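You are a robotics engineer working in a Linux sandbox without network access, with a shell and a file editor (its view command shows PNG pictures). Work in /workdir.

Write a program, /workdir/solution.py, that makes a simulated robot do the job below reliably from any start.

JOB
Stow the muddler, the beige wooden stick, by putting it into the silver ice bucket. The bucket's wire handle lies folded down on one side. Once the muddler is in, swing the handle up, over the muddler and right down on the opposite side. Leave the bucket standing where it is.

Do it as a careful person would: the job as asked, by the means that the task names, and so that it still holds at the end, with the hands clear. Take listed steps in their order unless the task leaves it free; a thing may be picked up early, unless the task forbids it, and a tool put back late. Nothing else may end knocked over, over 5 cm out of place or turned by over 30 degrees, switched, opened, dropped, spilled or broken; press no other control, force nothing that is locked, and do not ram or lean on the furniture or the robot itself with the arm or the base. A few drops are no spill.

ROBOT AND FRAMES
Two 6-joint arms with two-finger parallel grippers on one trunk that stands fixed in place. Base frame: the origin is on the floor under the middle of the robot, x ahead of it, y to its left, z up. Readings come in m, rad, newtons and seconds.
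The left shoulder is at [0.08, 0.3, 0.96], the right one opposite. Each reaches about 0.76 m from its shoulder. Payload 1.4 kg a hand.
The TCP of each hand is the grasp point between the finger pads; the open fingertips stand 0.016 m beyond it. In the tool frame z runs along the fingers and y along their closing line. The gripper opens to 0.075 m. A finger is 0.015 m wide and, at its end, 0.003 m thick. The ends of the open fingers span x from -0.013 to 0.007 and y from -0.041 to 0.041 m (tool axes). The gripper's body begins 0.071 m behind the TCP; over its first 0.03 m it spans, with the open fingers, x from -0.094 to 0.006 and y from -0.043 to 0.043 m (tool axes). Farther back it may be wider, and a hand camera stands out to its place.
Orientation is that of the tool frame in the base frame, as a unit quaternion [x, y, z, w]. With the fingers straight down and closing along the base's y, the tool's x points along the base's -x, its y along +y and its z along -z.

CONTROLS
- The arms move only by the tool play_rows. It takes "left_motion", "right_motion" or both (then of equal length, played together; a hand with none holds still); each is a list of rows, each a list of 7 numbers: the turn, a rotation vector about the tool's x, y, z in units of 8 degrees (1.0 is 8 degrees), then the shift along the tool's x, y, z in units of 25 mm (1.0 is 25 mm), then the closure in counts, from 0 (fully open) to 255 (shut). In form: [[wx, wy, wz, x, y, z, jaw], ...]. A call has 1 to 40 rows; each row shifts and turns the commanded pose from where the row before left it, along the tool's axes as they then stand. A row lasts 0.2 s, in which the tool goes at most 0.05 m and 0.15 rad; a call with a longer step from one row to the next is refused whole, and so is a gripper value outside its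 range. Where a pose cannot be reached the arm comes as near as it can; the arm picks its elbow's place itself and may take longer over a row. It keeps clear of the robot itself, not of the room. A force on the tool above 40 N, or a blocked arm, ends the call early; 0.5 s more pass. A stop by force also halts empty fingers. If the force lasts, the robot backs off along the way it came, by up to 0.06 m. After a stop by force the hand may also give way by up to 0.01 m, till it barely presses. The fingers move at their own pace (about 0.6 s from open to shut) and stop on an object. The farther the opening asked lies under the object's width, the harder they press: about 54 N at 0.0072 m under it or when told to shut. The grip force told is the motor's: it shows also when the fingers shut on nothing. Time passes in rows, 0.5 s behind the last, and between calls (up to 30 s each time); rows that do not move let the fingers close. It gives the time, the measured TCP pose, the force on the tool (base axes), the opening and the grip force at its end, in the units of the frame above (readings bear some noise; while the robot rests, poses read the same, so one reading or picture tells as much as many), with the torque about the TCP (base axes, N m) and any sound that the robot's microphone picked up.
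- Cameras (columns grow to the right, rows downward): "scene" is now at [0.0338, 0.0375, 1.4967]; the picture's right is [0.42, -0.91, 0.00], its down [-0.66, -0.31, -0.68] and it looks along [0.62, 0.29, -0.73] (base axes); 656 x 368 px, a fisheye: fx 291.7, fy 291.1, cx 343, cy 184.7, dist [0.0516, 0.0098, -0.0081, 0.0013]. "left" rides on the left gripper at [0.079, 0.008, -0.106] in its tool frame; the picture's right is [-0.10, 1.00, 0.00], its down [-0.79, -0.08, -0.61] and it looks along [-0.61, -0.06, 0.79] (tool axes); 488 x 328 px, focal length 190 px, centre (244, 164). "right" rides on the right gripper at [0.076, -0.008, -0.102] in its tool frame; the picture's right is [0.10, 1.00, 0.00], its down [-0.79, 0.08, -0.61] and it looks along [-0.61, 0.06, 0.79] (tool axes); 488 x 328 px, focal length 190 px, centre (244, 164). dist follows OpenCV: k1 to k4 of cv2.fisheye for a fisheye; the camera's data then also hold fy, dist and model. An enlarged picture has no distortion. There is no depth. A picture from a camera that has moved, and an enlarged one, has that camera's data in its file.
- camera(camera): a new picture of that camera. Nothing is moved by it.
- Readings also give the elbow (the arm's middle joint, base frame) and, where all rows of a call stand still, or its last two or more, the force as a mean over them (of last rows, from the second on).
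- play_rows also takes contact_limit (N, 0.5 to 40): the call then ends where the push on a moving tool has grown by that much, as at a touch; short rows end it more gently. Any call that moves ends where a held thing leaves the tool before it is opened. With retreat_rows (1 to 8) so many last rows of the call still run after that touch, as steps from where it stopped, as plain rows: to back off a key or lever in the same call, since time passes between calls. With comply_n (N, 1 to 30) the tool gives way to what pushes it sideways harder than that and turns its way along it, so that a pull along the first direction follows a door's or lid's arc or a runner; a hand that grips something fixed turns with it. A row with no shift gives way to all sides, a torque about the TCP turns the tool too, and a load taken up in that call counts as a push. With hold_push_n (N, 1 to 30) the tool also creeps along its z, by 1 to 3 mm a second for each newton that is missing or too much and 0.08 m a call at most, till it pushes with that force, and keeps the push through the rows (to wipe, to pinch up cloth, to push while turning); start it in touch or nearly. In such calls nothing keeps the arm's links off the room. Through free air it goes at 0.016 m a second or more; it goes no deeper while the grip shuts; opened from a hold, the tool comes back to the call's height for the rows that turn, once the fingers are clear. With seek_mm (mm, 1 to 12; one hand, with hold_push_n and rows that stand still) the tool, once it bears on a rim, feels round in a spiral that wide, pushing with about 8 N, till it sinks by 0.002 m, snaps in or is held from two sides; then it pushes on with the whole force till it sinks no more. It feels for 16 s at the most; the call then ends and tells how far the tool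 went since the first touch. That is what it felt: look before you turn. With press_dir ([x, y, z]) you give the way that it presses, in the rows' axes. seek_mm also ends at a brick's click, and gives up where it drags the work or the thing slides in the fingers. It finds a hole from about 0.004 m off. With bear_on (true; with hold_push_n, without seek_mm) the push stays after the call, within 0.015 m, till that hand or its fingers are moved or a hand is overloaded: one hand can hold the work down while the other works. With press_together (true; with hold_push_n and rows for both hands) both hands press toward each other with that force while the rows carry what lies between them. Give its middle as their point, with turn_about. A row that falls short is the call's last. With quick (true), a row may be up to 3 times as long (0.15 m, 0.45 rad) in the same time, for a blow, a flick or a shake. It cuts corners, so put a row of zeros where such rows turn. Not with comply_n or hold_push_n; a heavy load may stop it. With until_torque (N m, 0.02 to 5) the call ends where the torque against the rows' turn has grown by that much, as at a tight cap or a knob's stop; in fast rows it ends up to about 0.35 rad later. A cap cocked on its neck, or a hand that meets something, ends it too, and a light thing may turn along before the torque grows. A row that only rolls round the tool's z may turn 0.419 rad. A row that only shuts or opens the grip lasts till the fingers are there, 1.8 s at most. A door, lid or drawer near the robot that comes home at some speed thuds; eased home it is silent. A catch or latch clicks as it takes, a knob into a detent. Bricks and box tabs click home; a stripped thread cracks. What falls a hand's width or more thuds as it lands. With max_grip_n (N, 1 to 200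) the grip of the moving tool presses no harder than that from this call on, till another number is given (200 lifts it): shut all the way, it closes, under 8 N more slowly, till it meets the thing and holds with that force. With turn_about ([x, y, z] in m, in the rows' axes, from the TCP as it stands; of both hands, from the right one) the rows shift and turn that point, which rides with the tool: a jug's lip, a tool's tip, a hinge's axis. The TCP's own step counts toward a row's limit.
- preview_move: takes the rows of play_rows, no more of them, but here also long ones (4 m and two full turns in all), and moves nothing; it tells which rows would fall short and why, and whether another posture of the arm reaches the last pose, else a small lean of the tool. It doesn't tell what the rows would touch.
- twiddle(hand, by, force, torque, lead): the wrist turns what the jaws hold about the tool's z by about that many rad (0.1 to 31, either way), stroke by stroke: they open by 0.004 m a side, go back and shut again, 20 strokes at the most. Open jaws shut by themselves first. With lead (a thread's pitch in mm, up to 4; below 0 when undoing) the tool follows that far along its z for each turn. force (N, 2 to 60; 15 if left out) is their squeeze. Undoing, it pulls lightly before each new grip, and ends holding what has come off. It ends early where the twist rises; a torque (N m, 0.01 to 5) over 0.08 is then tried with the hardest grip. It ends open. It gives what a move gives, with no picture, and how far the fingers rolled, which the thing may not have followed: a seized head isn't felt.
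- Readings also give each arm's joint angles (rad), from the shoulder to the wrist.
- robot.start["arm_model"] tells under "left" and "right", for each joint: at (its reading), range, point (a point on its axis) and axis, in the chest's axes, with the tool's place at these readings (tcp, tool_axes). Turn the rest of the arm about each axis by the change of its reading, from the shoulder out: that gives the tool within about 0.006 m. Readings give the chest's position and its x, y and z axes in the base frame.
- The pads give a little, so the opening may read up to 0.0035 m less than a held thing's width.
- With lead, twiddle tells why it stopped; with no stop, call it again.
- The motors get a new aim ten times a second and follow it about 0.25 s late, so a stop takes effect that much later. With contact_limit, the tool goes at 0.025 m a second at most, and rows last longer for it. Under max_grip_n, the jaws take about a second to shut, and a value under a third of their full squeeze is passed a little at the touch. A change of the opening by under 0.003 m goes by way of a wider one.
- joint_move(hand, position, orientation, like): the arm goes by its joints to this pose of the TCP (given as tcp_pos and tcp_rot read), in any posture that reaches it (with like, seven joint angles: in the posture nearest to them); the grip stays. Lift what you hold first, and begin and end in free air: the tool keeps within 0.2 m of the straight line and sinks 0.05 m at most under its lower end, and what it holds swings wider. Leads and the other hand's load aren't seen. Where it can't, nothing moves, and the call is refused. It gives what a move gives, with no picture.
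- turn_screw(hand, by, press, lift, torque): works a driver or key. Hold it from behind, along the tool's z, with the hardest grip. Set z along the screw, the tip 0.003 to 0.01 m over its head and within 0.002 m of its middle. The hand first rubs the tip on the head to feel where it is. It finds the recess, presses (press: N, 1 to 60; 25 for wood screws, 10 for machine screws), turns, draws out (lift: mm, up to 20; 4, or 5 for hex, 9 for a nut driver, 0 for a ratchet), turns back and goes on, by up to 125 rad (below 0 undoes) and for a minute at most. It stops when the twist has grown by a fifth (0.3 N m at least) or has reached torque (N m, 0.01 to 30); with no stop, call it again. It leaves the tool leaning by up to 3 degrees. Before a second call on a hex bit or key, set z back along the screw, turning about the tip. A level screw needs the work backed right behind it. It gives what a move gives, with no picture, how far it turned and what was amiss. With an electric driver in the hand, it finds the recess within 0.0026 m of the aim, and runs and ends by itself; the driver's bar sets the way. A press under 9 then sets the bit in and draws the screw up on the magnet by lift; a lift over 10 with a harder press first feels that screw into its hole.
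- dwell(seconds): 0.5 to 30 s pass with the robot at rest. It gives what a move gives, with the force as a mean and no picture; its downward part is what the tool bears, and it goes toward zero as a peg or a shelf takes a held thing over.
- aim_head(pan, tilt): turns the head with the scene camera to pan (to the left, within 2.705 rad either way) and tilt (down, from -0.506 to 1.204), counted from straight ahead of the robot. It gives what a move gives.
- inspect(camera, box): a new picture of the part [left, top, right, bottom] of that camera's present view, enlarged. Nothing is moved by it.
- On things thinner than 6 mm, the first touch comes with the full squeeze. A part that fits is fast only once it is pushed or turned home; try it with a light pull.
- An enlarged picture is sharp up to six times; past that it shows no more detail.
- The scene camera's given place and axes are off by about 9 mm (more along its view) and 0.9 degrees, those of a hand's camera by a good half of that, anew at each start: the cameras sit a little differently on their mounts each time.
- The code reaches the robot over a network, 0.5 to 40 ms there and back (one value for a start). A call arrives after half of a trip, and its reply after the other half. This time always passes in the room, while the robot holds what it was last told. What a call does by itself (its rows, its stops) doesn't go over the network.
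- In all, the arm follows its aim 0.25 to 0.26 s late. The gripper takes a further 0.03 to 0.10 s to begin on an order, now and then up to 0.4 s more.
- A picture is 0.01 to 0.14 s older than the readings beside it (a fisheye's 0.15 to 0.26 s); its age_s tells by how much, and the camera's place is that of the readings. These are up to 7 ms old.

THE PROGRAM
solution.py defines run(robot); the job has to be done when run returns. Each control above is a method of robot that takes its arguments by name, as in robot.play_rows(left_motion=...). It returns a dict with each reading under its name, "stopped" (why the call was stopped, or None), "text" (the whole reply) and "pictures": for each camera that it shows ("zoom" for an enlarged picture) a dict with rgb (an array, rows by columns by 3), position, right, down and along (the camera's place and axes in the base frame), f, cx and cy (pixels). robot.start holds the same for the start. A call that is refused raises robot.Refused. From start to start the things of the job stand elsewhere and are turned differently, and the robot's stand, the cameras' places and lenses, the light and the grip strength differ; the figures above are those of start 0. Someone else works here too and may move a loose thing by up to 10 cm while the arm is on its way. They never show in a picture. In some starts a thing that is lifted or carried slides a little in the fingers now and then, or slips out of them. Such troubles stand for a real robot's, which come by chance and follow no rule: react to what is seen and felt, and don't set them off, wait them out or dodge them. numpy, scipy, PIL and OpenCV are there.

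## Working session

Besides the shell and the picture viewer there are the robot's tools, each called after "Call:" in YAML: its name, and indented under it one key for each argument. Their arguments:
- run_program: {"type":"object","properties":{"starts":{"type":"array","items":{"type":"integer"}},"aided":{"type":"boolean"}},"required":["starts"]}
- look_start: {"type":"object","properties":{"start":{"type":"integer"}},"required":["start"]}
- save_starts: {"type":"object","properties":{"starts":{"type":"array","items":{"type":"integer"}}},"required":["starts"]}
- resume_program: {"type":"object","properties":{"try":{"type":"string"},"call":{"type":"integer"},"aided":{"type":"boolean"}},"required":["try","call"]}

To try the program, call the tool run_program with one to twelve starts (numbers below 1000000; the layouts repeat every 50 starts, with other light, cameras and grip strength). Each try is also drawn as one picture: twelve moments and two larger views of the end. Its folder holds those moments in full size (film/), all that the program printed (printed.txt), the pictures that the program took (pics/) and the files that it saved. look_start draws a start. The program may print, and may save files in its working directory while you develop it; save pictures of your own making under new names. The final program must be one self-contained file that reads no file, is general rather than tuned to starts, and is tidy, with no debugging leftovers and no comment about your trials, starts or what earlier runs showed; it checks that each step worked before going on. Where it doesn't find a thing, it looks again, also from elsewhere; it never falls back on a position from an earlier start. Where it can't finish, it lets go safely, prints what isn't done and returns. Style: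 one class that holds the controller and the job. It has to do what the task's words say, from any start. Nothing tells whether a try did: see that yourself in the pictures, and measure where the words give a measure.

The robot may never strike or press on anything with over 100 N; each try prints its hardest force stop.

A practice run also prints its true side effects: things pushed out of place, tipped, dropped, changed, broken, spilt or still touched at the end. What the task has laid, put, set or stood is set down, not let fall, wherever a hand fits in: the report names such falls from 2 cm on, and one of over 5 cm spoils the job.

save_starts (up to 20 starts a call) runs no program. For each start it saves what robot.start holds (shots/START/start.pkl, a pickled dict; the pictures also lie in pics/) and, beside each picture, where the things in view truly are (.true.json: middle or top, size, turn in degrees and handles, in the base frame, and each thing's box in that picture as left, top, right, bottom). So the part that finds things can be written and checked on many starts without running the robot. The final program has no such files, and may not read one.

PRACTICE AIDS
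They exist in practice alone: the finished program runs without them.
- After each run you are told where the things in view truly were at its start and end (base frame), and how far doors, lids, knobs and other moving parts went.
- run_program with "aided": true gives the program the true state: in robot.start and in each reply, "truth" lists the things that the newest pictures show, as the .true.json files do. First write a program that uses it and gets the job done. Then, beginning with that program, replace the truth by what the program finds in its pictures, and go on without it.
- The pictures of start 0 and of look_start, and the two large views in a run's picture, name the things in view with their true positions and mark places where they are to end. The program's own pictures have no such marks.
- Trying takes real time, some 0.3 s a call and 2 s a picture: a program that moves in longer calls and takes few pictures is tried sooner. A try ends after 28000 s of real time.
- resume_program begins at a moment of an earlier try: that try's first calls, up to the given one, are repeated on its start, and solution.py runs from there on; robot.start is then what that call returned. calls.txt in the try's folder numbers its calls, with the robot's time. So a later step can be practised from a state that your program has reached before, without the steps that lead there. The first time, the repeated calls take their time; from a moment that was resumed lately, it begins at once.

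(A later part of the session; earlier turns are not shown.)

```bash
cd /workdir; cat src/a_head.py
```

```text
"""Stows the muddler in the ice bucket, then swings the bucket's wire handle over to the other side.

The right hand lifts the muddler and passes it to the left, which holds it by one end and leans it
into the bucket. A fingertip then raises the handle, and a light pinch carries it over and down.
"""
from contextlib import suppress

import cv2
import numpy as np
from scipy import ndimage
from scipy.spatial.transform import Rotation

UP = np.array([0.0, 0.0, 1.0])
SIDE = {"left": 1, "right": -1}
OTHER = {"left": "right", "right": "left"}

# The arm: link lengths, joint ranges, and how far friction makes each joint trail its command.
UPPER, FORE, WRIST, HAND, OFFSET, BEND = 0.264, 0.2523, 0.074, 0.1663, 0.044, np.radians(13.76)
LOW = np.array([-2.5, -1.536, BEND + 0.32, -1.536, -1.536, -2.059])
HIGH = np.array([2.5, 2.059, 3.054, 1.536, 1.536, 2.059])
LAG = np.array([0.004, 0.012, 0.008, 0.009, 0.006, 0.005])

# How far the joint readings may be off, and where each arm's estimates of that are kept.
BIAS_SPREAD = np.array([0.012, 0.013, 0.014, 0.035, 0.03, 0.045])
FIRST_STATE = {"left": 0, "right": 6}

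# The gripper, in tool axes. FINGER_END is the outline of a finger's end, y counted from its pad.
OPEN, TIP = 0.075, 0.016
LENS = np.array([0.079, 0.0, -0.106])
FINGER_END = np.array([[0.006, 0, TIP], [0.006, 0.0028, TIP], [-0.005, 0, TIP],
                       [-0.045, 0, -0.025], [0.007, 0, -0.025], [0.007, 0.0125, -0.025]])
FINGER_ROOT = np.array([[-0.045, 0, -0.025], [0.007, 0, -0.025], [0.007, 0.014, -0.025],
                        [0.007, 0.025, -0.045], [0.007, 0.025, -0.085], [0.007, 0, -0.085],
                        [-0.094, 0, -0.06]])

# The things. Heights of the bucket's parts count from the handle's hinge.
COUNTER, HINGE, GLASSWARE_BEHIND_EDGE, GLASSWARE_TOP = 0.82, 0.99, 0.27, 0.92
RIM_RADIUS, RIM_TOP, BASE_RADIUS, BASE, WALL_SLOPE = 0.092, 0.0195, 0.0797, -0.168, 0.05
WIRE_RADIUS, FOLDED = 0.101, np.radians(93)
LENGTH = 0.205
PROFILE = np.array([[0, 0.013], [0.002, 0.0141], [0.011, 0.014], [0.036, 0.0102],
                    [0.112, 0.0085], [0.195, 0.0113], [LENGTH, 0.007]])

# How the work is done. The muddler's foot goes near the far wall, so that its top stays under the handle.
PICK_GAP, END_HOLD = 0.048, 0.022
FOOT_OUT, OVER_ICE, ON_FLOOR = 0.06, 0.868, 0.826
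SWING = np.radians([103, 93, 82, 73, 64, 55, 48, 32, 16, 0, -15, -30, -42, -52, -60, -68])
PINCH_AT, OVERLAP = np.radians(49), 0.0045


# ------------------------------------------------------------------------------------ geometry

def dot(a, b):
    return np.sum(a * b, axis=-1)


def norm(v):
    return np.linalg.norm(v, axis=-1)


def unit(v):
    return v / (norm(v)[..., None] + 1e-12)


def level(azimuth):
    """The level unit vector of an azimuth."""
    return np.stack([np.cos(azimuth), np.sin(azimuth), np.zeros(np.shape(azimuth))], -1)


def turned(a, b, angle):
    """Vector a turned by an angle toward b, which is square to it."""
    return a * np.cos(angle)[..., None] + b * np.sin(angle)[..., None]


def axes_from(x, z):
    return np.stack([x, np.cross(z, x), z], -1)


def pointing(yaw, pitch, roll):
    """Tool axes by pitch below level; at roll 0 the hand camera is underneath."""
    z, x = turned(level(yaw), -UP, pitch), turned(-UP, -level(yaw), pitch)
    return axes_from(turned(x, np.cross(z, x), roll), z)


def around(axis, spin):
    """Axes whose z is the given one, spun about it from the lie in which x is nearest to down."""
    x = unit(axis * axis[..., 2:] - UP)
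    return axes_from(turned(x, np.cross(axis, x), spin), axis)


def held_as(slant):
    """Tool axes, in the axes of a stick that points that far from the fingers toward the camera."""
    zero = np.zeros(np.shape(slant))
    return axes_from(np.stack([np.cos(slant), zero, np.sin(slant)], -1),
                     np.stack([-np.sin(slant), zero, np.cos(slant)], -1))


def combinations(*ranges):
    return [values.ravel() for values in np.meshgrid(*ranges, indexing="ij")]


def degrees(first, last, step):
    return np.radians(np.arange(first, last + 0.1, step))


def carried(position, axes, points):
    """Points given in tool axes, in the base frame, for one pose or many."""
    return position[..., None, :] + points @ np.swapaxes(axes, -1, -2)


def forward(hand, joints):
    """TCP, tool axes and the places of elbow and wrist joints."""
    base, shoulder, elbow, pitch, yaw, roll = np.moveaxis(joints, -1, 0)
    ahead, total = level(base), shoulder + elbow + pitch
    at_elbow = [0.06, 0.3 * SIDE[hand], 0.96] + 0.02 * ahead + UPPER * turned(UP, ahead, shoulder)
    at_pitch = at_elbow + FORE * turned(UP, ahead, shoulder + elbow - BEND)
    at_yaw = at_pitch + WRIST * turned(UP, ahead, total)
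    z, x = turned(turned(UP, ahead, total), np.cross(UP, ahead), yaw), turned(ahead, -UP, total)
    x = turned(x, np.cross(z, x), roll)
    return at_yaw + HAND * z + OFFSET * x, axes_from(x, z), (at_elbow, at_pitch, at_yaw)


def inverse(hand, position, axes):
    """Joints for a pose; out of reach, the elbow comes out straighter than its range allows."""
    x, z = axes[..., 0], axes[..., 2]
    wrist = position - HAND * z - OFFSET * x - [0.06, 0.3 * SIDE[hand], 0.96]
    base = np.arctan2(wrist[..., 1], wrist[..., 0])
    ahead = level(base)
    yaw = np.arcsin(np.clip(dot(z, np.cross(UP, ahead)), -1, 1))
    total = (np.arctan2(dot(z, ahead), z[..., 2]) + np.pi / 2) % (2 * np.pi) - np.pi / 2
    out, up = dot(wrist, ahead) - 0.02 - WRIST * np.sin(total), wrist[..., 2] - WRIST * np.cos(total)
    bend = np.arccos(np.clip((out**2 + up**2 - UPPER**2 - FORE**2) / (2 * UPPER * FORE), -1, 1))
    shoulder = np.arctan2(out, up) - np.arctan2(FORE * np.sin(bend), UPPER + FORE * np.cos(bend))
    unrolled = turned(ahead, -UP, total)
    roll = np.arctan2(dot(np.cross(unrolled, x), z), dot(unrolled, x))
    return np.stack(np.broadcast_arrays(base, shoulder, bend + BEND, total - shoulder - bend - BEND,
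                                        yaw, roll), -1)


def hand_points(gap):
    """Points that outline a hand with its camera, in tool axes; the first four are the fingertips."""
    points = [(x, side * (gap / 2 + 0.002), TIP) for x in (-0.005, 0.006) for side in (-1, 1)]
    for z, flank, thickness in ((0.004, -0.016, 0.006), (-0.012, -0.032, 0.009), (-0.033, -0.055, 0.018),
                                (-0.05, -0.08, 0.024), (-0.07, -0.094, 0.024)):
        points += [(x, side * (gap / 2 + thickness), z) for side in (-1, 1)
                   for x in np.linspace(flank, 0.007, int(-flank / 0.025) + 2)]
    points += [(x, y, z) for x in (-0.094, -0.06, -0.027, 0.007) for y in (-0.044, 0, 0.044)
               for z in (-0.072, -0.1)]
    points += [(x - OFFSET, y, z) for x, y, _ in 0.03 * level(degrees(0, 300, 60)) for z in (-0.13, -0.17)]
    points += [(x, 0, -0.113) for x in (0.02, 0.04, 0.06)]
    points += [(0.086 + x, y, z - 0.115) for x, z, _ in 0.016 * level(degrees(0, 270, 90))
               for y in (-0.018, 0.018)]
    return np.array(points)


def stick_points(stick):
    middle, axis = stick
    return middle + np.linspace(-0.095, 0.095, 11)[:, None] * axis


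def nearest(points, others):
    """The distance from each point to the nearest of the others."""
    squares = dot(points, points)[..., None] - 2 * points @ np.swapaxes(others, -1, -2)
    return np.sqrt(np.maximum((squares + dot(others, others)[..., None, :]).min(-1), 0))


def wire_points(side, tilt, along):
    """Points of the handle from the hinge's middle, and its direction there; tilt 0 is upright."""
    hinge, apex = np.cross(UP, level(side)), turned(UP, level(side), tilt)
    return WIRE_RADIUS * turned(apex, hinge, along), turned(hinge, -apex, along)


def pick_pose(stick, end, station, slant, tilt):
    """The hand astride the lying muddler, its lower finger close by and down at the counter."""
    free = np.multiply.outer(end, stick[1])
    frame = around(free, tilt + np.pi * (slant > 0))
    axes, rising = frame @ held_as(slant), frame[..., 0] * np.sign(frame[..., 2:, 0])
    position = stick[0] + free * station[..., None]
    lowest = carried(position, axes, hand_points(PICK_GAP)[:12])[..., 2].min(-1) - (stick[0][2] - 0.013)
    return position - rising * (lowest / rising[..., 2])[..., None], axes, rising


def end_pose(stick, end, slant, spin):
    """The hand that pinches one end of the muddler."""
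    free = stick[1] * end[..., None]
    return stick[0] + free * (LENGTH / 2 - END_HOLD), around(-free, spin) @ held_as(slant)


def entry_pose(hold, share, azimuth, spin, first_lean, last_lean):
    """The hand, from the hinge's middle, a share of the way on which it leans the muddler into the bucket."""
    middle, axis = hold
    axis = axis * np.sign(middle @ axis)
    down = turned(-UP, level(azimuth), first_lean + (last_lean - first_lean) * share)
    axes = around(down, spin) @ around(axis, np.array(0.0)).T
    foot = level(azimuth) * np.interp(share, [0, 0.8], [-0.03, FOOT_OUT])[..., None]
    foot = foot + UP * (np.interp(share, [0, 0.8, 1], [HINGE + 0.055, OVER_ICE, ON_FLOOR]) - HINGE)[..., None]
    return foot - axes @ (middle + axis * LENGTH / 2), axes


def handle_gap(tilt):
    return np.interp(tilt, np.radians([50, 80]), [0.012, 0.06]) * (tilt > PINCH_AT)


def handle_pose(side, along, flip, tilt, roll, skew, overlap=OVERLAP):
    """The hand, from the hinge's middle, with the wire on its lower fingertip or, later, in its pinch.

    roll turns it about the wire from pointing at the hinge's middle, skew about its closing line.
    The fingertip reaches only by the overlap past the wire until it has cleared the rim.
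    """
    below = np.maximum(tilt - FOLDED, 0)
    point, tangent = wire_points(side, tilt - below, along)
    inward, onward = -unit(point), turned(-level(side), UP, tilt - below)
    fingers, closing = turned(inward, -onward, roll), turned(onward, inward, roll)
    z = turned(fingers, tangent, skew)
    x = flip * np.cross(closing, z)
    slope = np.clip(roll, -0.2, 0.9)[..., None]
    corner = TIP * z + x * (0.0005 + 0.0055 * np.clip(3 * dot(x, fingers), -1, 1))[..., None]
    shallow = corner - fingers * (overlap + 0.002 * np.sin(slope)) / np.cos(slope)
    height = WIRE_RADIUS * np.cos(along) * np.cos(np.maximum(tilt, PINCH_AT))
    wire = shallow + np.interp(height, [0.029, 0.055], [0, 1])[..., None] * (0.002 * z - 0.004 * x - shallow)
    wire = wire - closing * np.maximum(handle_gap(tilt) / 2 - 0.002, 0)[..., None]
    return point - wire - UP * (WIRE_RADIUS * below)[..., None], axes_from(x, z)


# -------------------------------------------------------------------------------------- vision

def project(picture, points):
    x, y, z = (dot(points - picture["position"], picture[name]) for name in ("right", "down", "along"))
    scale = 1 / np.maximum(z, 1e-3)
    if "dist" in picture:
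        off_axis = np.hypot(x, y) + 1e-9
        angle = np.arctan2(off_axis, z)
        scale = angle * np.polyval([*picture["dist"][::-1], 1], angle**2) / off_axis
    return np.stack([picture["cx"] + picture["f"] * x * scale,
                     picture["cy"] + picture.get("fy", picture["f"]) * y * scale], -1)


def rays(picture, pixels):
    x = (pixels[:, :1] - picture["cx"]) / picture["f"]
    y = (pixels[:, 1:] - picture["cy"]) / picture.get("fy", picture["f"])
    z = 1.0
    if "dist" in picture:
        angle = bent = np.hypot(x, y) + 1e-9
        for _ in range(8):
            angle = bent / np.polyval([*picture["dist"][::-1], 1], angle**2)
        z = bent / np.tan(angle)
    return unit(x * picture["right"] + y * picture["down"] + z * picture["along"])


def sample(image, pixels):
    return ndimage.map_coordinates(image, [pixels[..., 1] - 0.5, pixels[..., 0] - 0.5], order=1, cval=np.nan)


def brightness(picture):
    """Log brightness, blank where the camera's own gripper is in the way."""
    grey = picture["rgb"].astype(np.float32).mean(-1)
    image = np.log(ndimage.gaussian_filter(grey, 0.6) + 0.25 * np.percentile(grey, 90) + 1)
    return np.where(picture.get("gripper", False), np.nan, image)


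def white_point(picture):
    """The camera's colour cast, from a picture that is mostly counter."""
    colours = ndimage.uniform_filter(picture["rgb"].astype(np.float32), (5, 5, 1)).reshape(-1, 3)
    colours = colours[colours.max(1) < 245]
    colours = colours[colours.mean(1) >= np.percentile(colours.mean(1), 65)]
    return np.median(colours / colours.mean(1, keepdims=True), 0)


def best_offsets(response, steps, width):
    """For each row the place and height of its highest peak, nearer ones preferred."""
    response = np.nan_to_num(response)
    at = np.clip((response * np.exp(-0.5 * (steps / width)**2)).argmax(1), 1, len(steps) - 2)
    before, peak, after = (response[np.arange(len(at)), at + k] for k in (-1, 0, 1))
    fine = np.clip(0.5 * (after - before) / np.maximum(2 * peak - before - after, 1e-6), -1, 1)
    return steps[at] + fine * (steps[1] - steps[0]), np.where((before > 0) & (after > 0), peak, 0)


def fingertip_shift(picture, position, axes, gap):
    """How far the hand camera is from its given place, judged by the fingertips; None if unclear."""
    image, corner = brightness(picture), np.array([30, 16])
    tips, pixels = [], []
    for side in (-1, 1):
        finger = carried(position, axes, (FINGER_END + [0, gap / 2 + 0.0005, 0]) * [1, side, 1])
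        outline = project(picture, finger)
        outline = np.round((outline - outline[0] + corner - 0.5) * 16).astype(np.int32)
        pattern = cv2.fillConvexPoly(np.full((64, 60), 255, np.uint8), cv2.convexHull(outline), 0, cv2.LINE_AA, 4)
        match = cv2.matchTemplate(image.astype(np.float32), pattern.astype(np.float32), cv2.TM_CCOEFF_NORMED)
        _, likeness, _, at = cv2.minMaxLoc(match)
        if likeness < 0.8:
            return None
        tips.append(finger[0])
        pixels.append(at + corner)
    sight = rays(picture, np.array(pixels, float))
    across = np.eye(3) - sight[:, :, None] * sight[:, None]
    lens = np.linalg.solve(across.sum(0), np.einsum("nij,nj->i", across, tips))
    miss = norm(np.einsum("nij,nj->ni", across, tips - lens)).max()
    shift = (lens - picture["position"]) @ axes
    return shift if miss < 0.002 and norm(shift) < 0.025 else None


def rim_outline(eye, count):
    """The rim's points and their normals, which lead from the dark inside to the bright outside."""
    out = level(np.arange(count) * 2 * np.pi / count)
    points = RIM_RADIUS * out + RIM_TOP * UP
    return points, unit(np.cross(points - eye, np.cross(UP, out)))


def wall_outline(eye):
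    """Points and normals of the wall's two sides and of the base's near edge."""
    cone = BASE_RADIUS + WALL_SLOPE * (eye[2] - BASE)
    if norm(eye[:2]) < cone + 0.03:
        return np.zeros((0, 3)), np.zeros((0, 3))
    facing, half = np.arctan2(eye[1], eye[0]), np.arccos(cone / norm(eye[:2]))
    side, rise = combinations([-1, 1], np.linspace(0.01, 0.13, 14))
    out, near = level(facing + side * half), level(facing + np.linspace(-0.85, 0.85, 20) * half)
    wall = out * (BASE_RADIUS + WALL_SLOPE * rise)[:, None] + UP * (BASE + rise)[:, None]
    base = near * BASE_RADIUS + UP * BASE
    return np.vstack([wall, base]), np.vstack([out, unit(np.cross(base - eye, np.cross(UP, near)))])


def behind_bucket(eye, points):
    way = points + np.linspace(0.003, 0.2, 50)[:, None, None] * unit(eye - points)
    height = way[..., 2]
    return ((height < RIM_TOP + 0.002) & (norm(way[..., :2]) < np.where(height > 0.006, 0.096, 0.089))).any(0)


def likeliest_bucket(picture, centres):
    """Of many places for the hinge's middle, the one whose rim shows the most contrast."""
    image = brightness(picture)
    points, normals = rim_outline(picture["position"] - centres.mean(0), 48)
    inside, outside = (sample(image, project(picture, centres[:, None] + points + way * normals))
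                       for way in (-0.004, 0.004))
    return centres[np.clip(np.nan_to_num(outside - inside), -0.3, 0.45).mean(1).argmax()]


def fit_bucket(picture, expected, spread, start, side=None):
    """Fits rim, wall and folded handle to the picture's edges.

    Gives the shift and turn from the expected place, their covariance and the rim's share that fits.
    An enlarged picture shows two like edges on the rim's near lip, so there only the far half counts.
    """
    image, change, prior = brightness(picture), np.r_[start - expected, 0, 0, 0], np.linalg.inv(spread)
    enlarged = picture["f"] > 400
    for width in np.r_[np.geomspace(12 if enlarged else 6, 1.5, 6), 1.5, 1.5]:
        centre, tilt = expected + change[:3], Rotation.from_rotvec(change[3:]).as_matrix()
        eye = (picture["position"] - centre) @ tilt
        rim, normals = rim_outline(eye, 120)
        used = (unit(rim[:, :2]) @ unit(eye[:2]) < 0.1) | (not enlarged)
        parts = [(rim[used], normals[used]), wall_outline(eye)]
        if side is not None:
            wire, direction = wire_points(side, FOLDED, degrees(-78, 78, 3))
            shown = ~behind_bucket(eye, wire)
            parts.append((wire[shown], unit(np.cross(wire - eye, direction))[shown]))
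        kind = np.concatenate([np.full(len(part[0]), k) for k, part in enumerate(parts)])
        points, normals = (np.vstack(column) @ tilt.T for column in zip(*parts))
        pixel = norm(centre + points - picture["position"]) / picture["f"]
        steps = np.arange(-round(2 * width + 7), round(2 * width + 7) + 0.1, 0.5)
        across = (centre + points)[:, None] + normals[:, None] * (pixel[:, None] * steps)[..., None]
        cuts = sample(image, project(picture, across))
        response = np.roll(cuts, -2, 1) - np.roll(cuts, 2, 1)
        response[kind == 1] = 3 * np.abs(response[kind == 1])
        for i in np.flatnonzero(kind == 2):
            half = round(0.004 / pixel[i] + 2)
            core = ndimage.uniform_filter1d(np.nan_to_num(cuts[i], nan=9), half | 1)
            response[i] = np.minimum(np.roll(cuts[i], half), np.roll(cuts[i], -half)) - core
        response[:, np.abs(steps) > 2 * width] = 0
        offsets, strength = best_offsets(response, steps, width)
        trust = np.clip(strength / 0.25, 0, 1) * np.where(kind == 0, 1, 0.6)
        slopes, step = np.hstack([normals, np.cross(points, normals)]) / pixel[:, None], np.zeros(6)
        for _ in range(4):
            weights = trust / (1 + ((offsets - slopes @ step) / (0.45 * width))**2) / 3
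            information = slopes.T @ (slopes * weights[:, None]) + prior
            step = np.linalg.solve(information, slopes.T @ (weights * offsets) - prior @ change)
        change += step
    shown = (kind == 0) & np.isfinite(cuts[:, len(steps) // 2])
    fitting = shown & (trust > 0.15) & (np.abs(offsets - slopes @ step) < 1.2)
    return change, np.linalg.inv(information), fitting.sum() / max(shown.sum(), 50)


def wire_evidence(picture, centre, turn):
    """For every second degree around the bucket: 1 where folded wire shows, -1 where none does."""
    out, tilt = level(degrees(0, 358, 2)), Rotation.from_rotvec(turn).as_matrix()
    eye, points = (picture["position"] - centre) @ tilt, WIRE_RADIUS * out - 0.003 * UP
    normals = unit(np.cross(points - eye, np.cross(UP, out)))
    across = points[:, None] + normals[:, None] * np.linspace(-0.004, 0.004, 17)[:, None]
    cuts = sample(brightness(picture), project(picture, centre + across @ tilt.T))
    roughness = np.abs(cuts[:, :-4] + cuts[:, 4:] - 2 * cuts[:, 2:-2]).mean(1)
    return np.where(behind_bucket(eye, points), 0, np.nan_to_num(np.clip(roughness / 0.06 - 1, -1, 1)))


def handle_side(evidence):
    """The azimuth of the half circle in which the folded wire shows; None if there is none."""
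    azimuths = degrees(0, 358, 2)
    inside = np.clip(np.cos(azimuths[:, None] - azimuths) * 15 + 0.7, -1, 1)
    agreement = inside @ evidence / (np.abs(evidence).sum() + 1e-9)
    side = np.angle(np.exp(1j * azimuths[agreement > agreement.max() - 0.004]).sum())
    return side if agreement.max() > 0.7 and evidence[np.cos(azimuths - side) > 0].sum() > 4 else None


def counter_edge(picture, bucket):
    """How far ahead the counter begins, found where its bright slab meets the dark cabinet."""
    x, y = np.meshgrid(bucket[0] + np.arange(-0.3, 0, 0.003), np.linspace(-0.3, 0.3, 60))
    pixels = project(picture, np.stack([x, y, np.full(x.shape, COUNTER - 0.035)], -1))
    profile = np.median(np.nan_to_num(sample(picture["rgb"].mean(-1), pixels)), 0)
    return x[0, 3 + np.argmax(profile[6:] - profile[:-6])]


def wood_patches(picture):
    """Numbered patches of the colour of wood, with images of how warm and how pure each pixel's colour is."""
    colours = ndimage.gaussian_filter(picture["rgb"] / picture["white"], (0.7, 0.7, 0))
    red, green, blue = np.moveaxis(colours, -1, 0)
    hue, purity = (green - blue) / np.maximum(red - blue, 1), (red - blue) / (red + 12)
    wood = (purity > 0.3) & (hue > 0.3) & (hue < 0.8)
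    return ndimage.label(ndimage.binary_opening(wood))[0], red - blue, purity


def patch_outline(patch, warmth, purity):
    """The patches' edge to a fraction of a pixel, but not where it fades into the wood's tinted shadow."""
    found, sharpness = [np.zeros((1, 2))], [[0.0]]
    for contour in cv2.findContours(patch.astype(np.uint8), cv2.RETR_EXTERNAL, cv2.CHAIN_APPROX_NONE)[0]:
        edge = ndimage.gaussian_filter1d(contour[:, 0] + 0.5, 1.5, axis=0, mode="wrap")
        normals = unit(np.roll(edge, -1, 0) - np.roll(edge, 1, 0))[:, ::-1] * [-1, 1]
        steps = np.arange(-4, 4.1, 0.5)
        cuts = sample(warmth, edge[:, None] + normals[:, None] * steps[:, None])
        offsets, strength = best_offsets(cuts[:, :-2] - cuts[:, 2:], steps[1:-1], 3)
        found.append(edge + normals * offsets[:, None])
        fall = sample(purity, found[-1] - 2 * normals) - sample(purity, found[-1] + 2 * normals)
        sharpness.append(np.nan_to_num(fall) * (strength > 0))
    sharpness = np.concatenate(sharpness)
    return np.vstack(found)[sharpness > max(0.6 * np.percentile(sharpness, 80), 0)]


def misses(eye, sight, middle, axis):
    """The angle by which each ray passes the muddler's surface; below 0 where it goes through."""
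    offset = eye - middle + axis * LENGTH / 2
    along, toward = (sight @ axis)[:, None], (sight @ offset)[:, None]

    def distance(depth):
        station = offset @ axis + depth * along
        radius = np.sqrt(np.maximum(offset @ offset + 2 * depth * toward + depth**2 - station**2, 0))
        return np.maximum(radius - np.interp(station, *PROFILE.T), np.maximum(-station, station - LENGTH))

    span = norm(stick_points((middle, axis)) - eye)
    depths, step = np.linspace(span.min() - 0.03, span.max() + 0.03, 60, retstep=True)
    depth = depths[distance(depths).argmin(1)]
    return distance(depth[:, None] + np.linspace(-step, step, 15)).min(1) / depth


def fit_stick(picture, stick, spread, reach):
    """Fits the muddler (middle, axis from head to tail) to the wood within reach of that guess.

    spread is the guess's uncertainty in place, height, heading and slope. Gives it with the share that fits.
    """
    labels, *colours = wood_patches(picture)
    near, guess = np.zeros(labels.shape, np.uint8), stick_points(stick)
    for pixel, depth in zip(project(picture, guess), norm(guess - picture["position"])):
        cv2.circle(near, tuple(np.clip(pixel, -9999, 9999).astype(int)), int(picture["f"] * reach / depth), 1, -1)
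    sizes, overlaps = np.bincount(labels.ravel()), np.bincount(labels.ravel(), near.ravel())
    overlaps[0] = 0
    wanted = (overlaps > max(30, 0.04 * overlaps.max())) & (overlaps > 0.3 * sizes)
    edge = patch_outline(wanted[labels], *colours)
    blocked = np.zeros(labels.shape) + picture.get("gripper", 0)
    blocked[:3] = blocked[-3:] = blocked[:, :3] = blocked[:, -3:] = 1
    edge = edge[sample(blocked, edge) == 0]
    if len(edge) < 40:
        return stick, 0.0
    sight = rays(picture, edge[::max(1, len(edge) // 150)])
    sideways = unit(np.cross(stick[1], UP + [0.01, 0.02, 0]))
    upward = np.cross(sideways, stick[1])

    def placed(change):
        return stick[0] + change[:3], unit(stick[1] + change[3] * sideways + change[4] * upward)

    def off_axis(change):
        middle, axis = placed(change)
        return sight @ unit(np.cross(middle - picture["position"], axis)) * picture["f"]

    def off_surface(change):
        return misses(picture["position"], sight, *placed(change)) * picture["f"]

    prior, fits = 1 / np.array([spread[0], *spread])**2, []
    for centring_steps, slid in ((0, 0), (3, 0), (2, -2.5), (2, 2.5)):
        change = np.r_[slid * spread[0] * stick[1], 0, 0]
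        for number, width in enumerate(np.geomspace(0.2 * picture["f"], 1, 18)):
            errors = off_axis if number < centring_steps else off_surface
            error = errors(change)
            slopes = np.stack([(errors(change + h) - error) / h.sum() for h in np.diag([3e-4] * 3 + [3e-3] * 2)], 1)
            weights = 1 / ((1 + (error / width)**2) * max(0.3 * width, 2))**2
            change -= np.linalg.solve(slopes.T @ (slopes * weights[:, None]) + np.diag(prior),
                                      slopes.T @ (weights * error) + prior * change)
        fits.append((placed(change), float(np.mean(np.abs(off_surface(change)) < 1))))
    return max(fits, key=lambda fit: fit[1])


def lying_sticks(picture):
    """Long narrow patches of wood, taken to lie on the counter, the likeliest first."""
    labels, found = wood_patches(picture)[0], []
    for number in np.flatnonzero(np.bincount(labels.ravel()) > 40)[1:]:
        sight = rays(picture, np.argwhere(labels == number)[:, ::-1] + 0.5)
        if sight[:, 2].max() > -0.2:
            continue
        points = picture["position"] + sight * (COUNTER + 0.013 - picture["position"][2]) / sight[:, 2:]
        axes = np.linalg.svd(points - points.mean(0), full_matrices=False)[2]
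        length, width, _ = np.ptp(points @ axes.T, axis=0)
        if 0.09 < length < 0.28 and width < 0.05 and norm(points.mean(0)[:2]) < 1.1:
            found.append((abs(length - LENGTH), (points.mean(0), axes[0])))
    return [stick for _, stick in sorted(found, key=lambda entry: entry[0])]
```

```bash
cd /workdir; cat src/b_ctl.py
```

```text
class MuddlerJob:
    """Controls the two arms and does the job."""

    def __init__(self, robot):
        self.robot, self.reading = robot, robot.start
        self.troubles = RuntimeError, robot.Refused
        # For each arm: the pose last sent, the joints meant by it, and what was added for friction and sag.
        self.sent, self.aim, self.lead, self.trim = {}, {}, {}, {}
        self.rebase()
        self.adrift = set()                             # arms whose commanded pose is known only roughly
        self.gap = {hand: OPEN for hand in SIDE}
        self.held = {}                                  # hand: the muddler in its tool axes
        self.lens_shift = {hand: np.zeros(3) for hand in SIDE}
        self.white = {}
        # Learnt from looks at the bucket: each arm's joint errors, then the bucket's place.
        self.state = np.zeros(14)
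        self.spread = np.diag(np.r_[BIAS_SPREAD, BIAS_SPREAD, 0, 0]**2)
        self.bias = {hand: self.state[first:first + 6] for hand, first in FIRST_STATE.items()}
        self.looked_from = {}
        self.edge = None                                # how far ahead the counter begins
        self.side = None                                # azimuth at which the handle was last seen folded
        self.first_side = None
        self.folded = True                              # False while the handle seems to stand up
        self.icy = []                                   # azimuths at which the muddler's foot met ice
        self.setbacks = 0                               # in the present step
        self.misses = 0                                 # of the wire, each answered by reaching deeper
        self.random = np.random.default_rng(0)

    # ---------------------------------------------------------------------------------- state

    @property
    def bucket(self):
        """The middle of the handle's hinge."""
        return np.r_[self.state[-2:], HINGE]

    def read_pose(self, hand):
        turn = Rotation.from_quat(self.reading[hand + "_tcp_rot"])
        return np.array(self.reading[hand + "_tcp_pos"]), turn.as_matrix()

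    def joints(self, hand):
        return inverse(hand, *self.read_pose(hand)) + self.bias[hand]

    def pose(self, hand):
        """The TCP and tool axes as they truly are, by the learnt joint errors."""
        return forward(hand, self.joints(hand))[:2]

    def aimed(self, hand):
        """The true pose that the last move was meant to reach."""
        return forward(hand, self.aim[hand] + self.bias[hand])[:2]

    def holding(self, hand):
        return 0.011 < self.reading[hand + "_finger_gap"] < 0.034

    def held_stick(self, hand):
        (position, axes), (middle, axis) = self.pose(hand), self.held[hand]
        return position + axes @ middle, axes @ axis

    def note_hold(self, hand, stick):
        position, axes = self.pose(hand)
        self.held[hand] = (stick[0] - position) @ axes, stick[1] @ axes

    # ---------------------------------------------------------------------- reach and clearance

    def margin(self, hand, joints):
        """How far the joints are from the ends of their ranges."""
        joints = joints - self.bias[hand]
        return np.minimum(joints - LOW, HIGH - joints).min(-1)

    def off_things(self, points, handle=True):
        """Distance from the bucket's wall and handle, the row of glassware and the trunk."""
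        radius, height = norm((points - self.bucket)[..., :2]), points[..., 2] - HINGE
        up = np.clip(height, BASE, RIM_TOP - 0.003)
        glassware = (self.edge or np.inf) + GLASSWARE_BEHIND_EDGE
        distances = [np.hypot(radius - BASE_RADIUS - WALL_SLOPE * (up - BASE), height - up) - 0.004,
                     np.maximum(glassware - points[..., 0], points[..., 2] - GLASSWARE_TOP), points[..., 0] - 0.16]
        if handle:
            distances.append(np.hypot(radius - WIRE_RADIUS + 0.004, height + 0.002) - 0.006 if self.folded
                             else np.hypot(radius, height) - WIRE_RADIUS - 0.002)
        return np.min(distances, 0)

    def body(self, hand, joints, gap, hold=None):
        """Points of the hand, what it holds and the forearm, and the thickness around each."""
        position, axes, (elbow, pitch, yaw) = forward(hand, joints)
        local = hand_points(gap)
        thickness = np.clip((TIP - local[:, 2]) * 0.1, 0, 0.008)
        if hold is not None:
            local, thickness = np.vstack([local, stick_points(hold)]), np.r_[thickness, [0.014] * 11]
        arm = np.stack([yaw] + [pitch + (elbow - pitch) * share for share in (0, 0.2, 0.4)], -2)
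        return np.concatenate([carried(position, axes, local), arm], -2), np.r_[thickness, [0.045] * 4]

    def clearances(self, hand, joints):
        """How far each point of a travelling arm is from everything, the counter and the other arm included."""
        points, thickness = self.body(hand, joints, self.reading[hand + "_finger_gap"], self.held.get(hand))
        other = OTHER[hand]
        others, bulk = self.body(other, self.joints(other), self.reading[other + "_finger_gap"], self.held.get(other))
        distance = np.minimum(self.off_things(points), points[..., 2] - COUNTER - 0.015)
        for group in (bulk < 0.02, bulk >= 0.02):
            distance = np.minimum(distance, nearest(points, others[group]) - bulk[group].max())
        return distance - thickness

    def room(self, hand, joints):
        """The least of those clearances."""
        return self.clearances(hand, joints).min(-1)

    # --------------------------------------------------------------------------------- motion

    def rebase(self):
        """Takes the measured poses for the commanded ones, as the robot does after a stop."""
        for hand in SIDE:
            self.sent[hand] = self.read_pose(hand)
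            self.aim[hand] = inverse(hand, *self.sent[hand])
            self.lead[hand], self.trim[hand] = np.zeros((2, 6))

    def anchor(self, hand):
        """Names the aim outright, since rows count from a commanded pose that cannot be read."""
        position, axes, _ = forward(hand, self.aim[hand])
        self.reading = self.robot.joint_move(hand=hand, position=position.tolist(),
                                             orientation=Rotation.from_matrix(axes).as_quat().tolist())
        self.sent[hand] = position, axes
        self.lead[hand], self.trim[hand] = np.zeros((2, 6))
        self.adrift.remove(hand)

    def play(self, hand, rows, **options):
        """Plays rows; raises if they are cut short or the muddler is lost."""
        try:
            self.reading = self.robot.play_rows(**{hand + "_motion": rows}, **options)
            trouble = "out of reach" if "out of reach" in self.reading["text"] else self.reading["stopped"]
        except self.robot.Refused as refusal:
            trouble = f"refused ({refusal})"
        if trouble:
            self.rebase()
            self.adrift.update(SIDE)
        for holder in list(self.held):
            if not self.holding(holder):
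                del self.held[holder]
                trouble = "the muddler slipped out of the fingers"
        if trouble:
            raise RuntimeError(f"a move of the {hand} arm failed: {trouble}")

    def grip(self, hand, gap, force=200):
        """Sets the opening; at 0 the fingers shut and squeeze with up to that force."""
        self.gap[hand] = gap
        self.play(hand, [[0.0] * 6 + [255 * (1 - gap / OPEN)]] * (6 if gap == 0 else 2), max_grip_n=force)

    def follow(self, hand, path, speed=1.0, gaps=None):
        """Goes smoothly through a list of joints, leading each joint by what its friction holds back."""
        path = np.vstack([self.aim[hand], np.clip(path - self.bias[hand], LOW, HIGH)])
        gaps = np.full(len(path), self.gap[hand]) if gaps is None else np.r_[self.gap[hand], gaps]
        position, axes, _ = forward(hand, path)
        turn = Rotation.from_matrix(np.swapaxes(axes[:-1], 1, 2) @ axes[1:]).magnitude()
        swing = np.abs(np.diff(path, axis=0)).max(1)
        times = np.max([norm(np.diff(position, axis=0)) / 0.15, turn / 0.45, swing / 0.45], 0)
        times = np.r_[0, np.cumsum(times + 1e-6)] / speed
        share = np.linspace(0, 1, int(1.5 * times[-1] / 0.2) + 4)[1:]
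        moments = share**2 * (3 - 2 * share) * times[-1]
        steps = np.stack([np.interp(moments, times, column) for column in (*path.T, gaps)], 1)
        rows, anchor = [], path[0].copy()
        for *joints, gap in steps:
            moved = np.abs(joints - anchor) > 0.0015
            self.lead[hand] = np.where(moved, np.sign(joints - anchor) * LAG, self.lead[hand])
            anchor = np.where(moved, joints, anchor)
            if abs(gap - self.gap[hand]) >= 0.004:
                self.gap[hand] = float(gap)
            (old, old_axes), new = self.sent[hand], forward(hand, joints + self.lead[hand] + self.trim[hand])[:2]
            turn = Rotation.from_matrix(old_axes.T @ new[1]).as_rotvec() / np.radians(8)
            rows.append([*turn.tolist(), *((new[0] - old) @ old_axes / 0.025).tolist(),
                         255 * (1 - self.gap[hand] / OPEN)])
            self.sent[hand] = new
        self.aim[hand] = path[-1]
        for first in range(0, len(rows), 40):
            self.play(hand, rows[first:first + 40])
        if self.aimed(hand)[0][2] > COUNTER + 0.025:
            error = np.clip(path[-1] - inverse(hand, *self.read_pose(hand)), -0.015, 0.015)
            self.trim[hand] += 0.5 * error * (np.abs(path[-1] - path[0]) > 0.02)

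    def slide(self, hand, position, axes=None, speed=0.4, gap=None):
        """Moves the tool in a straight line, changing the opening on the way if one is given."""
        start, start_axes = self.aimed(hand)
        share = np.linspace(0, 1, 13)[1:, None]
        turn = np.zeros(3) if axes is None else Rotation.from_matrix(start_axes.T @ axes).as_rotvec()
        axes = start_axes @ Rotation.from_rotvec(share * turn).as_matrix()
        path = inverse(hand, start + share * (position - start), axes)
        if self.margin(hand, path).min() < -0.2:
            raise RuntimeError(f"the {hand} arm cannot reach")
        gaps = None if gap is None else self.gap[hand] + share[:, 0] * (gap - self.gap[hand])
        self.follow(hand, path, speed, gaps)

    def back_off(self, hand, distance, speed=0.4, way=None):
        """Draws the hand back along its fingers, or another way, as far as the arm allows."""
        position, axes = self.pose(hand)
        way = -axes[:, 2] if way is None else way
        path = inverse(hand, position + np.linspace(0, distance, 13)[:, None] * way, axes)
        self.follow(hand, path[self.margin(hand, path) > -0.1], speed)

    def travel(self, hand, goal, speed=1.0):
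        """Goes to the goal joints on a curve that keeps clear of things, a load over the counter."""
        start, bend, scatter = self.aim[hand] + self.bias[hand], np.zeros((2, 6)), 0.5
        needed = np.minimum(self.clearances(hand, np.array([start, goal])).min(0) - 0.003, 0.008)

        def curves(bends, count):
            """Paths, and along them how much clearance is to spare and how far the joints are from their ends."""
            share = np.linspace(0, 1, count)[:, None]
            paths = start + share * (goal - start) + 6.75 * share * (1 - share) * np.hstack([1 - share, share]) @ bends
            return paths, (self.clearances(hand, paths) - needed).min(-1), self.margin(hand, paths)

        for turn in range(14):
            trials = bend + self.random.normal(0, scatter, (40, 2, 6)) * np.linspace(0, 1, 40)[:, None, None]
            paths, spare, margin = curves(trials if turn else trials[:1], 25 if turn < 7 else 60)
            steps = norm(np.gradient(paths, axis=1))
            cost = (steps * (1 + 10000 * np.maximum(0.022 - spare, 0)**2)).sum(1)
            cost += np.maximum(0.05 - margin, 0).mean(1) * 250
            if hand in self.held:
                position, axes, _ = forward(hand, paths)
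                cost += np.maximum(self.edge + 0.07 - (position + axes @ self.held[hand][0])[..., 0], 0).mean(1) * 50
            bend, scatter = trials[cost.argmin()], max(scatter * 0.8, 0.12)
            path, spare, margin = curves(bend, 121)
            clear = spare.min() >= 0 and margin[5:-5].min() > -0.02
            if clear and (turn >= 6 or turn == 0 and spare.min() > 0.022 and hand not in self.held):
                break
        else:
            raise RuntimeError(f"no free way for the {hand} arm")
        self.follow(hand, path[1:], speed)
        if hand in self.adrift:
            with suppress(self.robot.Refused):
                self.anchor(hand)

    def park(self, hand, further=0.0):
        """Goes where the arm hides nothing of the work and its fingertips show against the counter."""
        axes = pointing(np.array(0.0), np.radians(70), np.array(0.0))
        self.travel(hand, inverse(hand, np.array([0.44, (0.43 + further) * SIDE[hand], 1.0]), axes))

    # --------------------------------------------------------------------------------- seeing

    def look(self, camera, box=None):
        """A picture, or an enlarged part; a hand's comes with its true place and a mask of the gripper."""
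        if box is None:
            picture = dict(self.robot.camera(camera=camera)["pictures"][camera])
        else:
            picture = dict(self.robot.inspect(camera=camera, box=[int(edge) for edge in box])["pictures"]["zoom"])
        if camera not in self.white:
            self.white[camera] = white_point(picture)
        picture["white"] = self.white[camera]
        if camera in SIDE:
            (read, read_axes), (position, axes) = self.read_pose(camera), self.pose(camera)
            lens = (picture["position"] - read) @ read_axes + self.lens_shift[camera]
            picture["position"] = position + axes @ lens
            for name in ("right", "down", "along"):
                picture[name] = axes @ (picture[name] @ read_axes)
            mask, pad = np.zeros(picture["rgb"].shape[:2], np.uint8), [0, self.reading[camera + "_finger_gap"] / 2, 0]
            palm = np.array([[0.007, y, z] for y in (0, 0.05) for z in (-0.056, -0.085)] + [[-0.094, 0, -0.06]])
            for part in (FINGER_END + pad, FINGER_ROOT + pad, palm):
                for side in (-1, 1):
                    outline = project(picture, carried(position, axes, part * [1, side, 1]))
                    cv2.fillConvexPoly(mask, cv2.convexHull(np.round(outline).astype(np.int32)), 1)
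            picture["gripper"] = ndimage.binary_dilation(mask, iterations=3)
        return picture

    def look_closer(self, overview, point, radius):
        """An enlarged scene picture around a point."""
        pixel, size = project(overview, point), overview["rgb"].shape[1::-1]
        half = radius * overview["f"] / norm(point - overview["position"])
        return self.look("scene", [*np.maximum(pixel - half, 0), *np.minimum(pixel + half, size)])

    def overviews(self):
        """Scene pictures, each with the head turned another way."""
        for pan, tilt in ((0.0, 0.85), (-0.4, 0.8), (0.4, 0.8), (0.0, 1.1)):
            self.reading = self.robot.aim_head(pan=pan, tilt=tilt)
            yield self.look("scene")

    def calibrate_lens(self, hand):
        """Finds where the hand camera sits by looking at its own fingertips."""
        for further in (0.0, -0.06, 0.05):
            self.park(hand, further)
            self.look(hand)
            picture = self.look(hand, [164, 100, 324, 208])
            del picture["gripper"]
            shift = fingertip_shift(picture, *self.pose(hand), self.reading[hand + "_finger_gap"])
            if shift is not None:
                self.lens_shift[hand] = shift
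                return

    def find_bucket(self):
        """Finds the bucket and the counter's edge with the head camera; gives the evidence of folded wire."""
        x, y = combinations(np.arange(0.4, 0.82, 0.006), np.arange(-0.3, 0.42, 0.006))
        for overview in self.overviews():
            centre = likeliest_bucket(overview, np.stack([x, y, np.full(len(x), HINGE)], 1))
            picture = self.look_closer(overview, centre - 0.05 * UP, 0.165)
            change, _, share = fit_bucket(picture, centre, np.diag([0.015**2] * 3 + [0.008**2] * 3), centre)
            if share < 0.5:
                continue
            centre = centre + change[:3]
            if norm(centre[:2] - self.state[-2:]) > 0.045:
                self.state[-2:] = centre[:2]
                self.spread[-2:] = self.spread[:, -2:] = 0
                self.spread[-2:, -2:] = 0.012**2 * np.eye(2)
            self.edge = self.edge or counter_edge(overview, centre)
            return wire_evidence(picture, centre, change[3:])
        raise RuntimeError("the ice bucket is not to be seen")

    def lens_over_rim(self, hand, position, axes):
        return (position + axes @ (LENS + self.lens_shift[hand]))[2] - HINGE - RIM_TOP

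    def sight_bucket(self, hand):
        """Looks at the bucket with a hand camera and corrects its place and that arm's joint errors.

        A wider search counts only if it finds the bucket elsewhere. Gives the evidence of folded wire,
        or None if the rim is seen edge-on or isn't recognised.
        """
        if self.lens_over_rim(hand, *self.pose(hand)) < 0.022:
            return None
        picture, joints, own = self.look(hand), self.joints(hand), FIRST_STATE[hand] + np.arange(6)
        self.spread[own, own] += 0.001**2 + 0.003**2 * np.abs(joints - self.looked_from.get(hand, joints))
        self.spread[-2:, -2:] += 0.0007**2 * np.eye(2)
        position, axes, _ = forward(hand, joints)
        moved, moved_axes, _ = forward(hand, joints + 1e-5 * np.eye(6))
        turns = Rotation.from_matrix(moved_axes @ axes.T).as_rotvec()
        effect = np.zeros((6, len(self.state)))
        effect[:, own] = -np.hstack([moved - position + np.cross(turns, self.bucket - position), turns]).T / 1e-5
        effect[:2, -2:] = np.eye(2)
        best = (0, None)
        for width, joint_doubt, needed, enough in ((0, 0, 0.6, 0.25), (0.03, 0.01, 0.7, 0), (0.12, 0, 0.85, 0)):
            offsets = [np.arange(-extent, extent + 1e-6, 0.005) for extent in (width, width, min(width, 0.02))]
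            start = likeliest_bucket(picture, self.bucket + np.stack(combinations(*offsets), 1))
            prior = self.spread.copy()
            prior[own, own] += joint_doubt**2
            prior[-2:, -2:] += (0.4 * width)**2 * np.eye(2)
            spread = effect @ prior @ effect.T + np.diag([0.0012**2] * 3 + [0.01**2] * 3)
            change, left, share = fit_bucket(picture, self.bucket, spread, start, self.side)
            if share - needed > best[0] and (best[1] is None or norm((change - best[1][2])[:3]) > 0.007):
                best = share - needed, (prior, spread, change, left)
            if best[0] > enough:
                break
        else:
            return None
        prior, spread, change, left = best[1]
        evidence = wire_evidence(picture, self.bucket + change[:3], change[3:])
        gain = prior @ effect.T @ np.linalg.inv(spread)
        self.state += gain @ change
        self.spread = prior - gain @ (spread - left) @ gain.T
        self.looked_from[hand] = joints
        return evidence

    def check_bucket(self, hand):
        """Makes sure that the bucket stands where it is expected, by the head if the hand sees too little."""
        expected = self.bucket
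        if self.sight_bucket(hand) is None:
            self.find_bucket()
        if norm(self.bucket - expected) > 0.02:
            raise RuntimeError("the bucket is not where it was")

    def viewpoints(self, hand):
        """Postures in which the hand camera looks down at the bucket's opening."""
        *turns, distance = combinations(degrees(-90, 90, 10), degrees(10, 80, 10), degrees(-180, 170, 10),
                                        [0.2, 0.25, 0.3])
        axes = pointing(*turns)
        sight = axes @ [-0.26, 0, 0.97]
        joints = inverse(hand, self.bucket - axes @ LENS - sight * distance[:, None], axes)
        joints = joints[(self.margin(hand, joints) > 0.12) & (sight[:, 2] < -0.45)]
        return joints[self.room(hand, joints) > 0.03]

    def survey(self, hand, looks):
        """Looks at the bucket in postures that differ as much as they can; gives the evidence of wire."""
        done, evidence = [self.joints(hand)], []
        for _ in range(looks + 2):
            joints = self.viewpoints(hand)
            apart = nearest(joints, np.array(done))
            done.append(joints[apart.argmin() if len(done) == 1 else apart.argmax()])
            self.travel(hand, done[-1])
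            evidence += [seen for seen in [self.sight_bucket(hand)] if seen is not None]
            if len(evidence) == looks:
                return sum(evidence)
        raise RuntimeError(f"the {hand} hand's camera does not find the bucket")

    def find_muddler(self):
        """The muddler on the counter, by the head camera; None if it isn't there."""
        for overview in self.overviews():
            for middle, axis in lying_sticks(overview)[:2]:
                if norm((middle - self.bucket)[:2]) < 0.06:
                    continue
                picture = self.look_closer(overview, middle, 0.16)
                fits = [fit_stick(picture, (middle, way * axis), (0.012, 0.012, 0.2, 0.03), 0.03) for way in (1, -1)]
                (middle, axis), share = max(fits, key=lambda fit: fit[1])
                if share > 0.5:
                    return np.r_[middle[:2], COUNTER + 0.013], unit(axis * [1, 1, 0])
        return None

    def sight_stick(self, hand, stick, spread, reach):
        """The muddler as a hand camera sees it, if it is near the guess; else None."""
        stick, share = fit_stick(self.look(hand), stick, spread, reach)
        return stick if share > 0.6 else None

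    def check_hold(self, hand):
        """Sees how the muddler now lies in the fingers."""
        stick = self.sight_stick(hand, self.held_stick(hand), (0.006, 0.006, 0.12, 0.12), 0.035)
        if stick is not None:
            self.note_hold(hand, stick)
```

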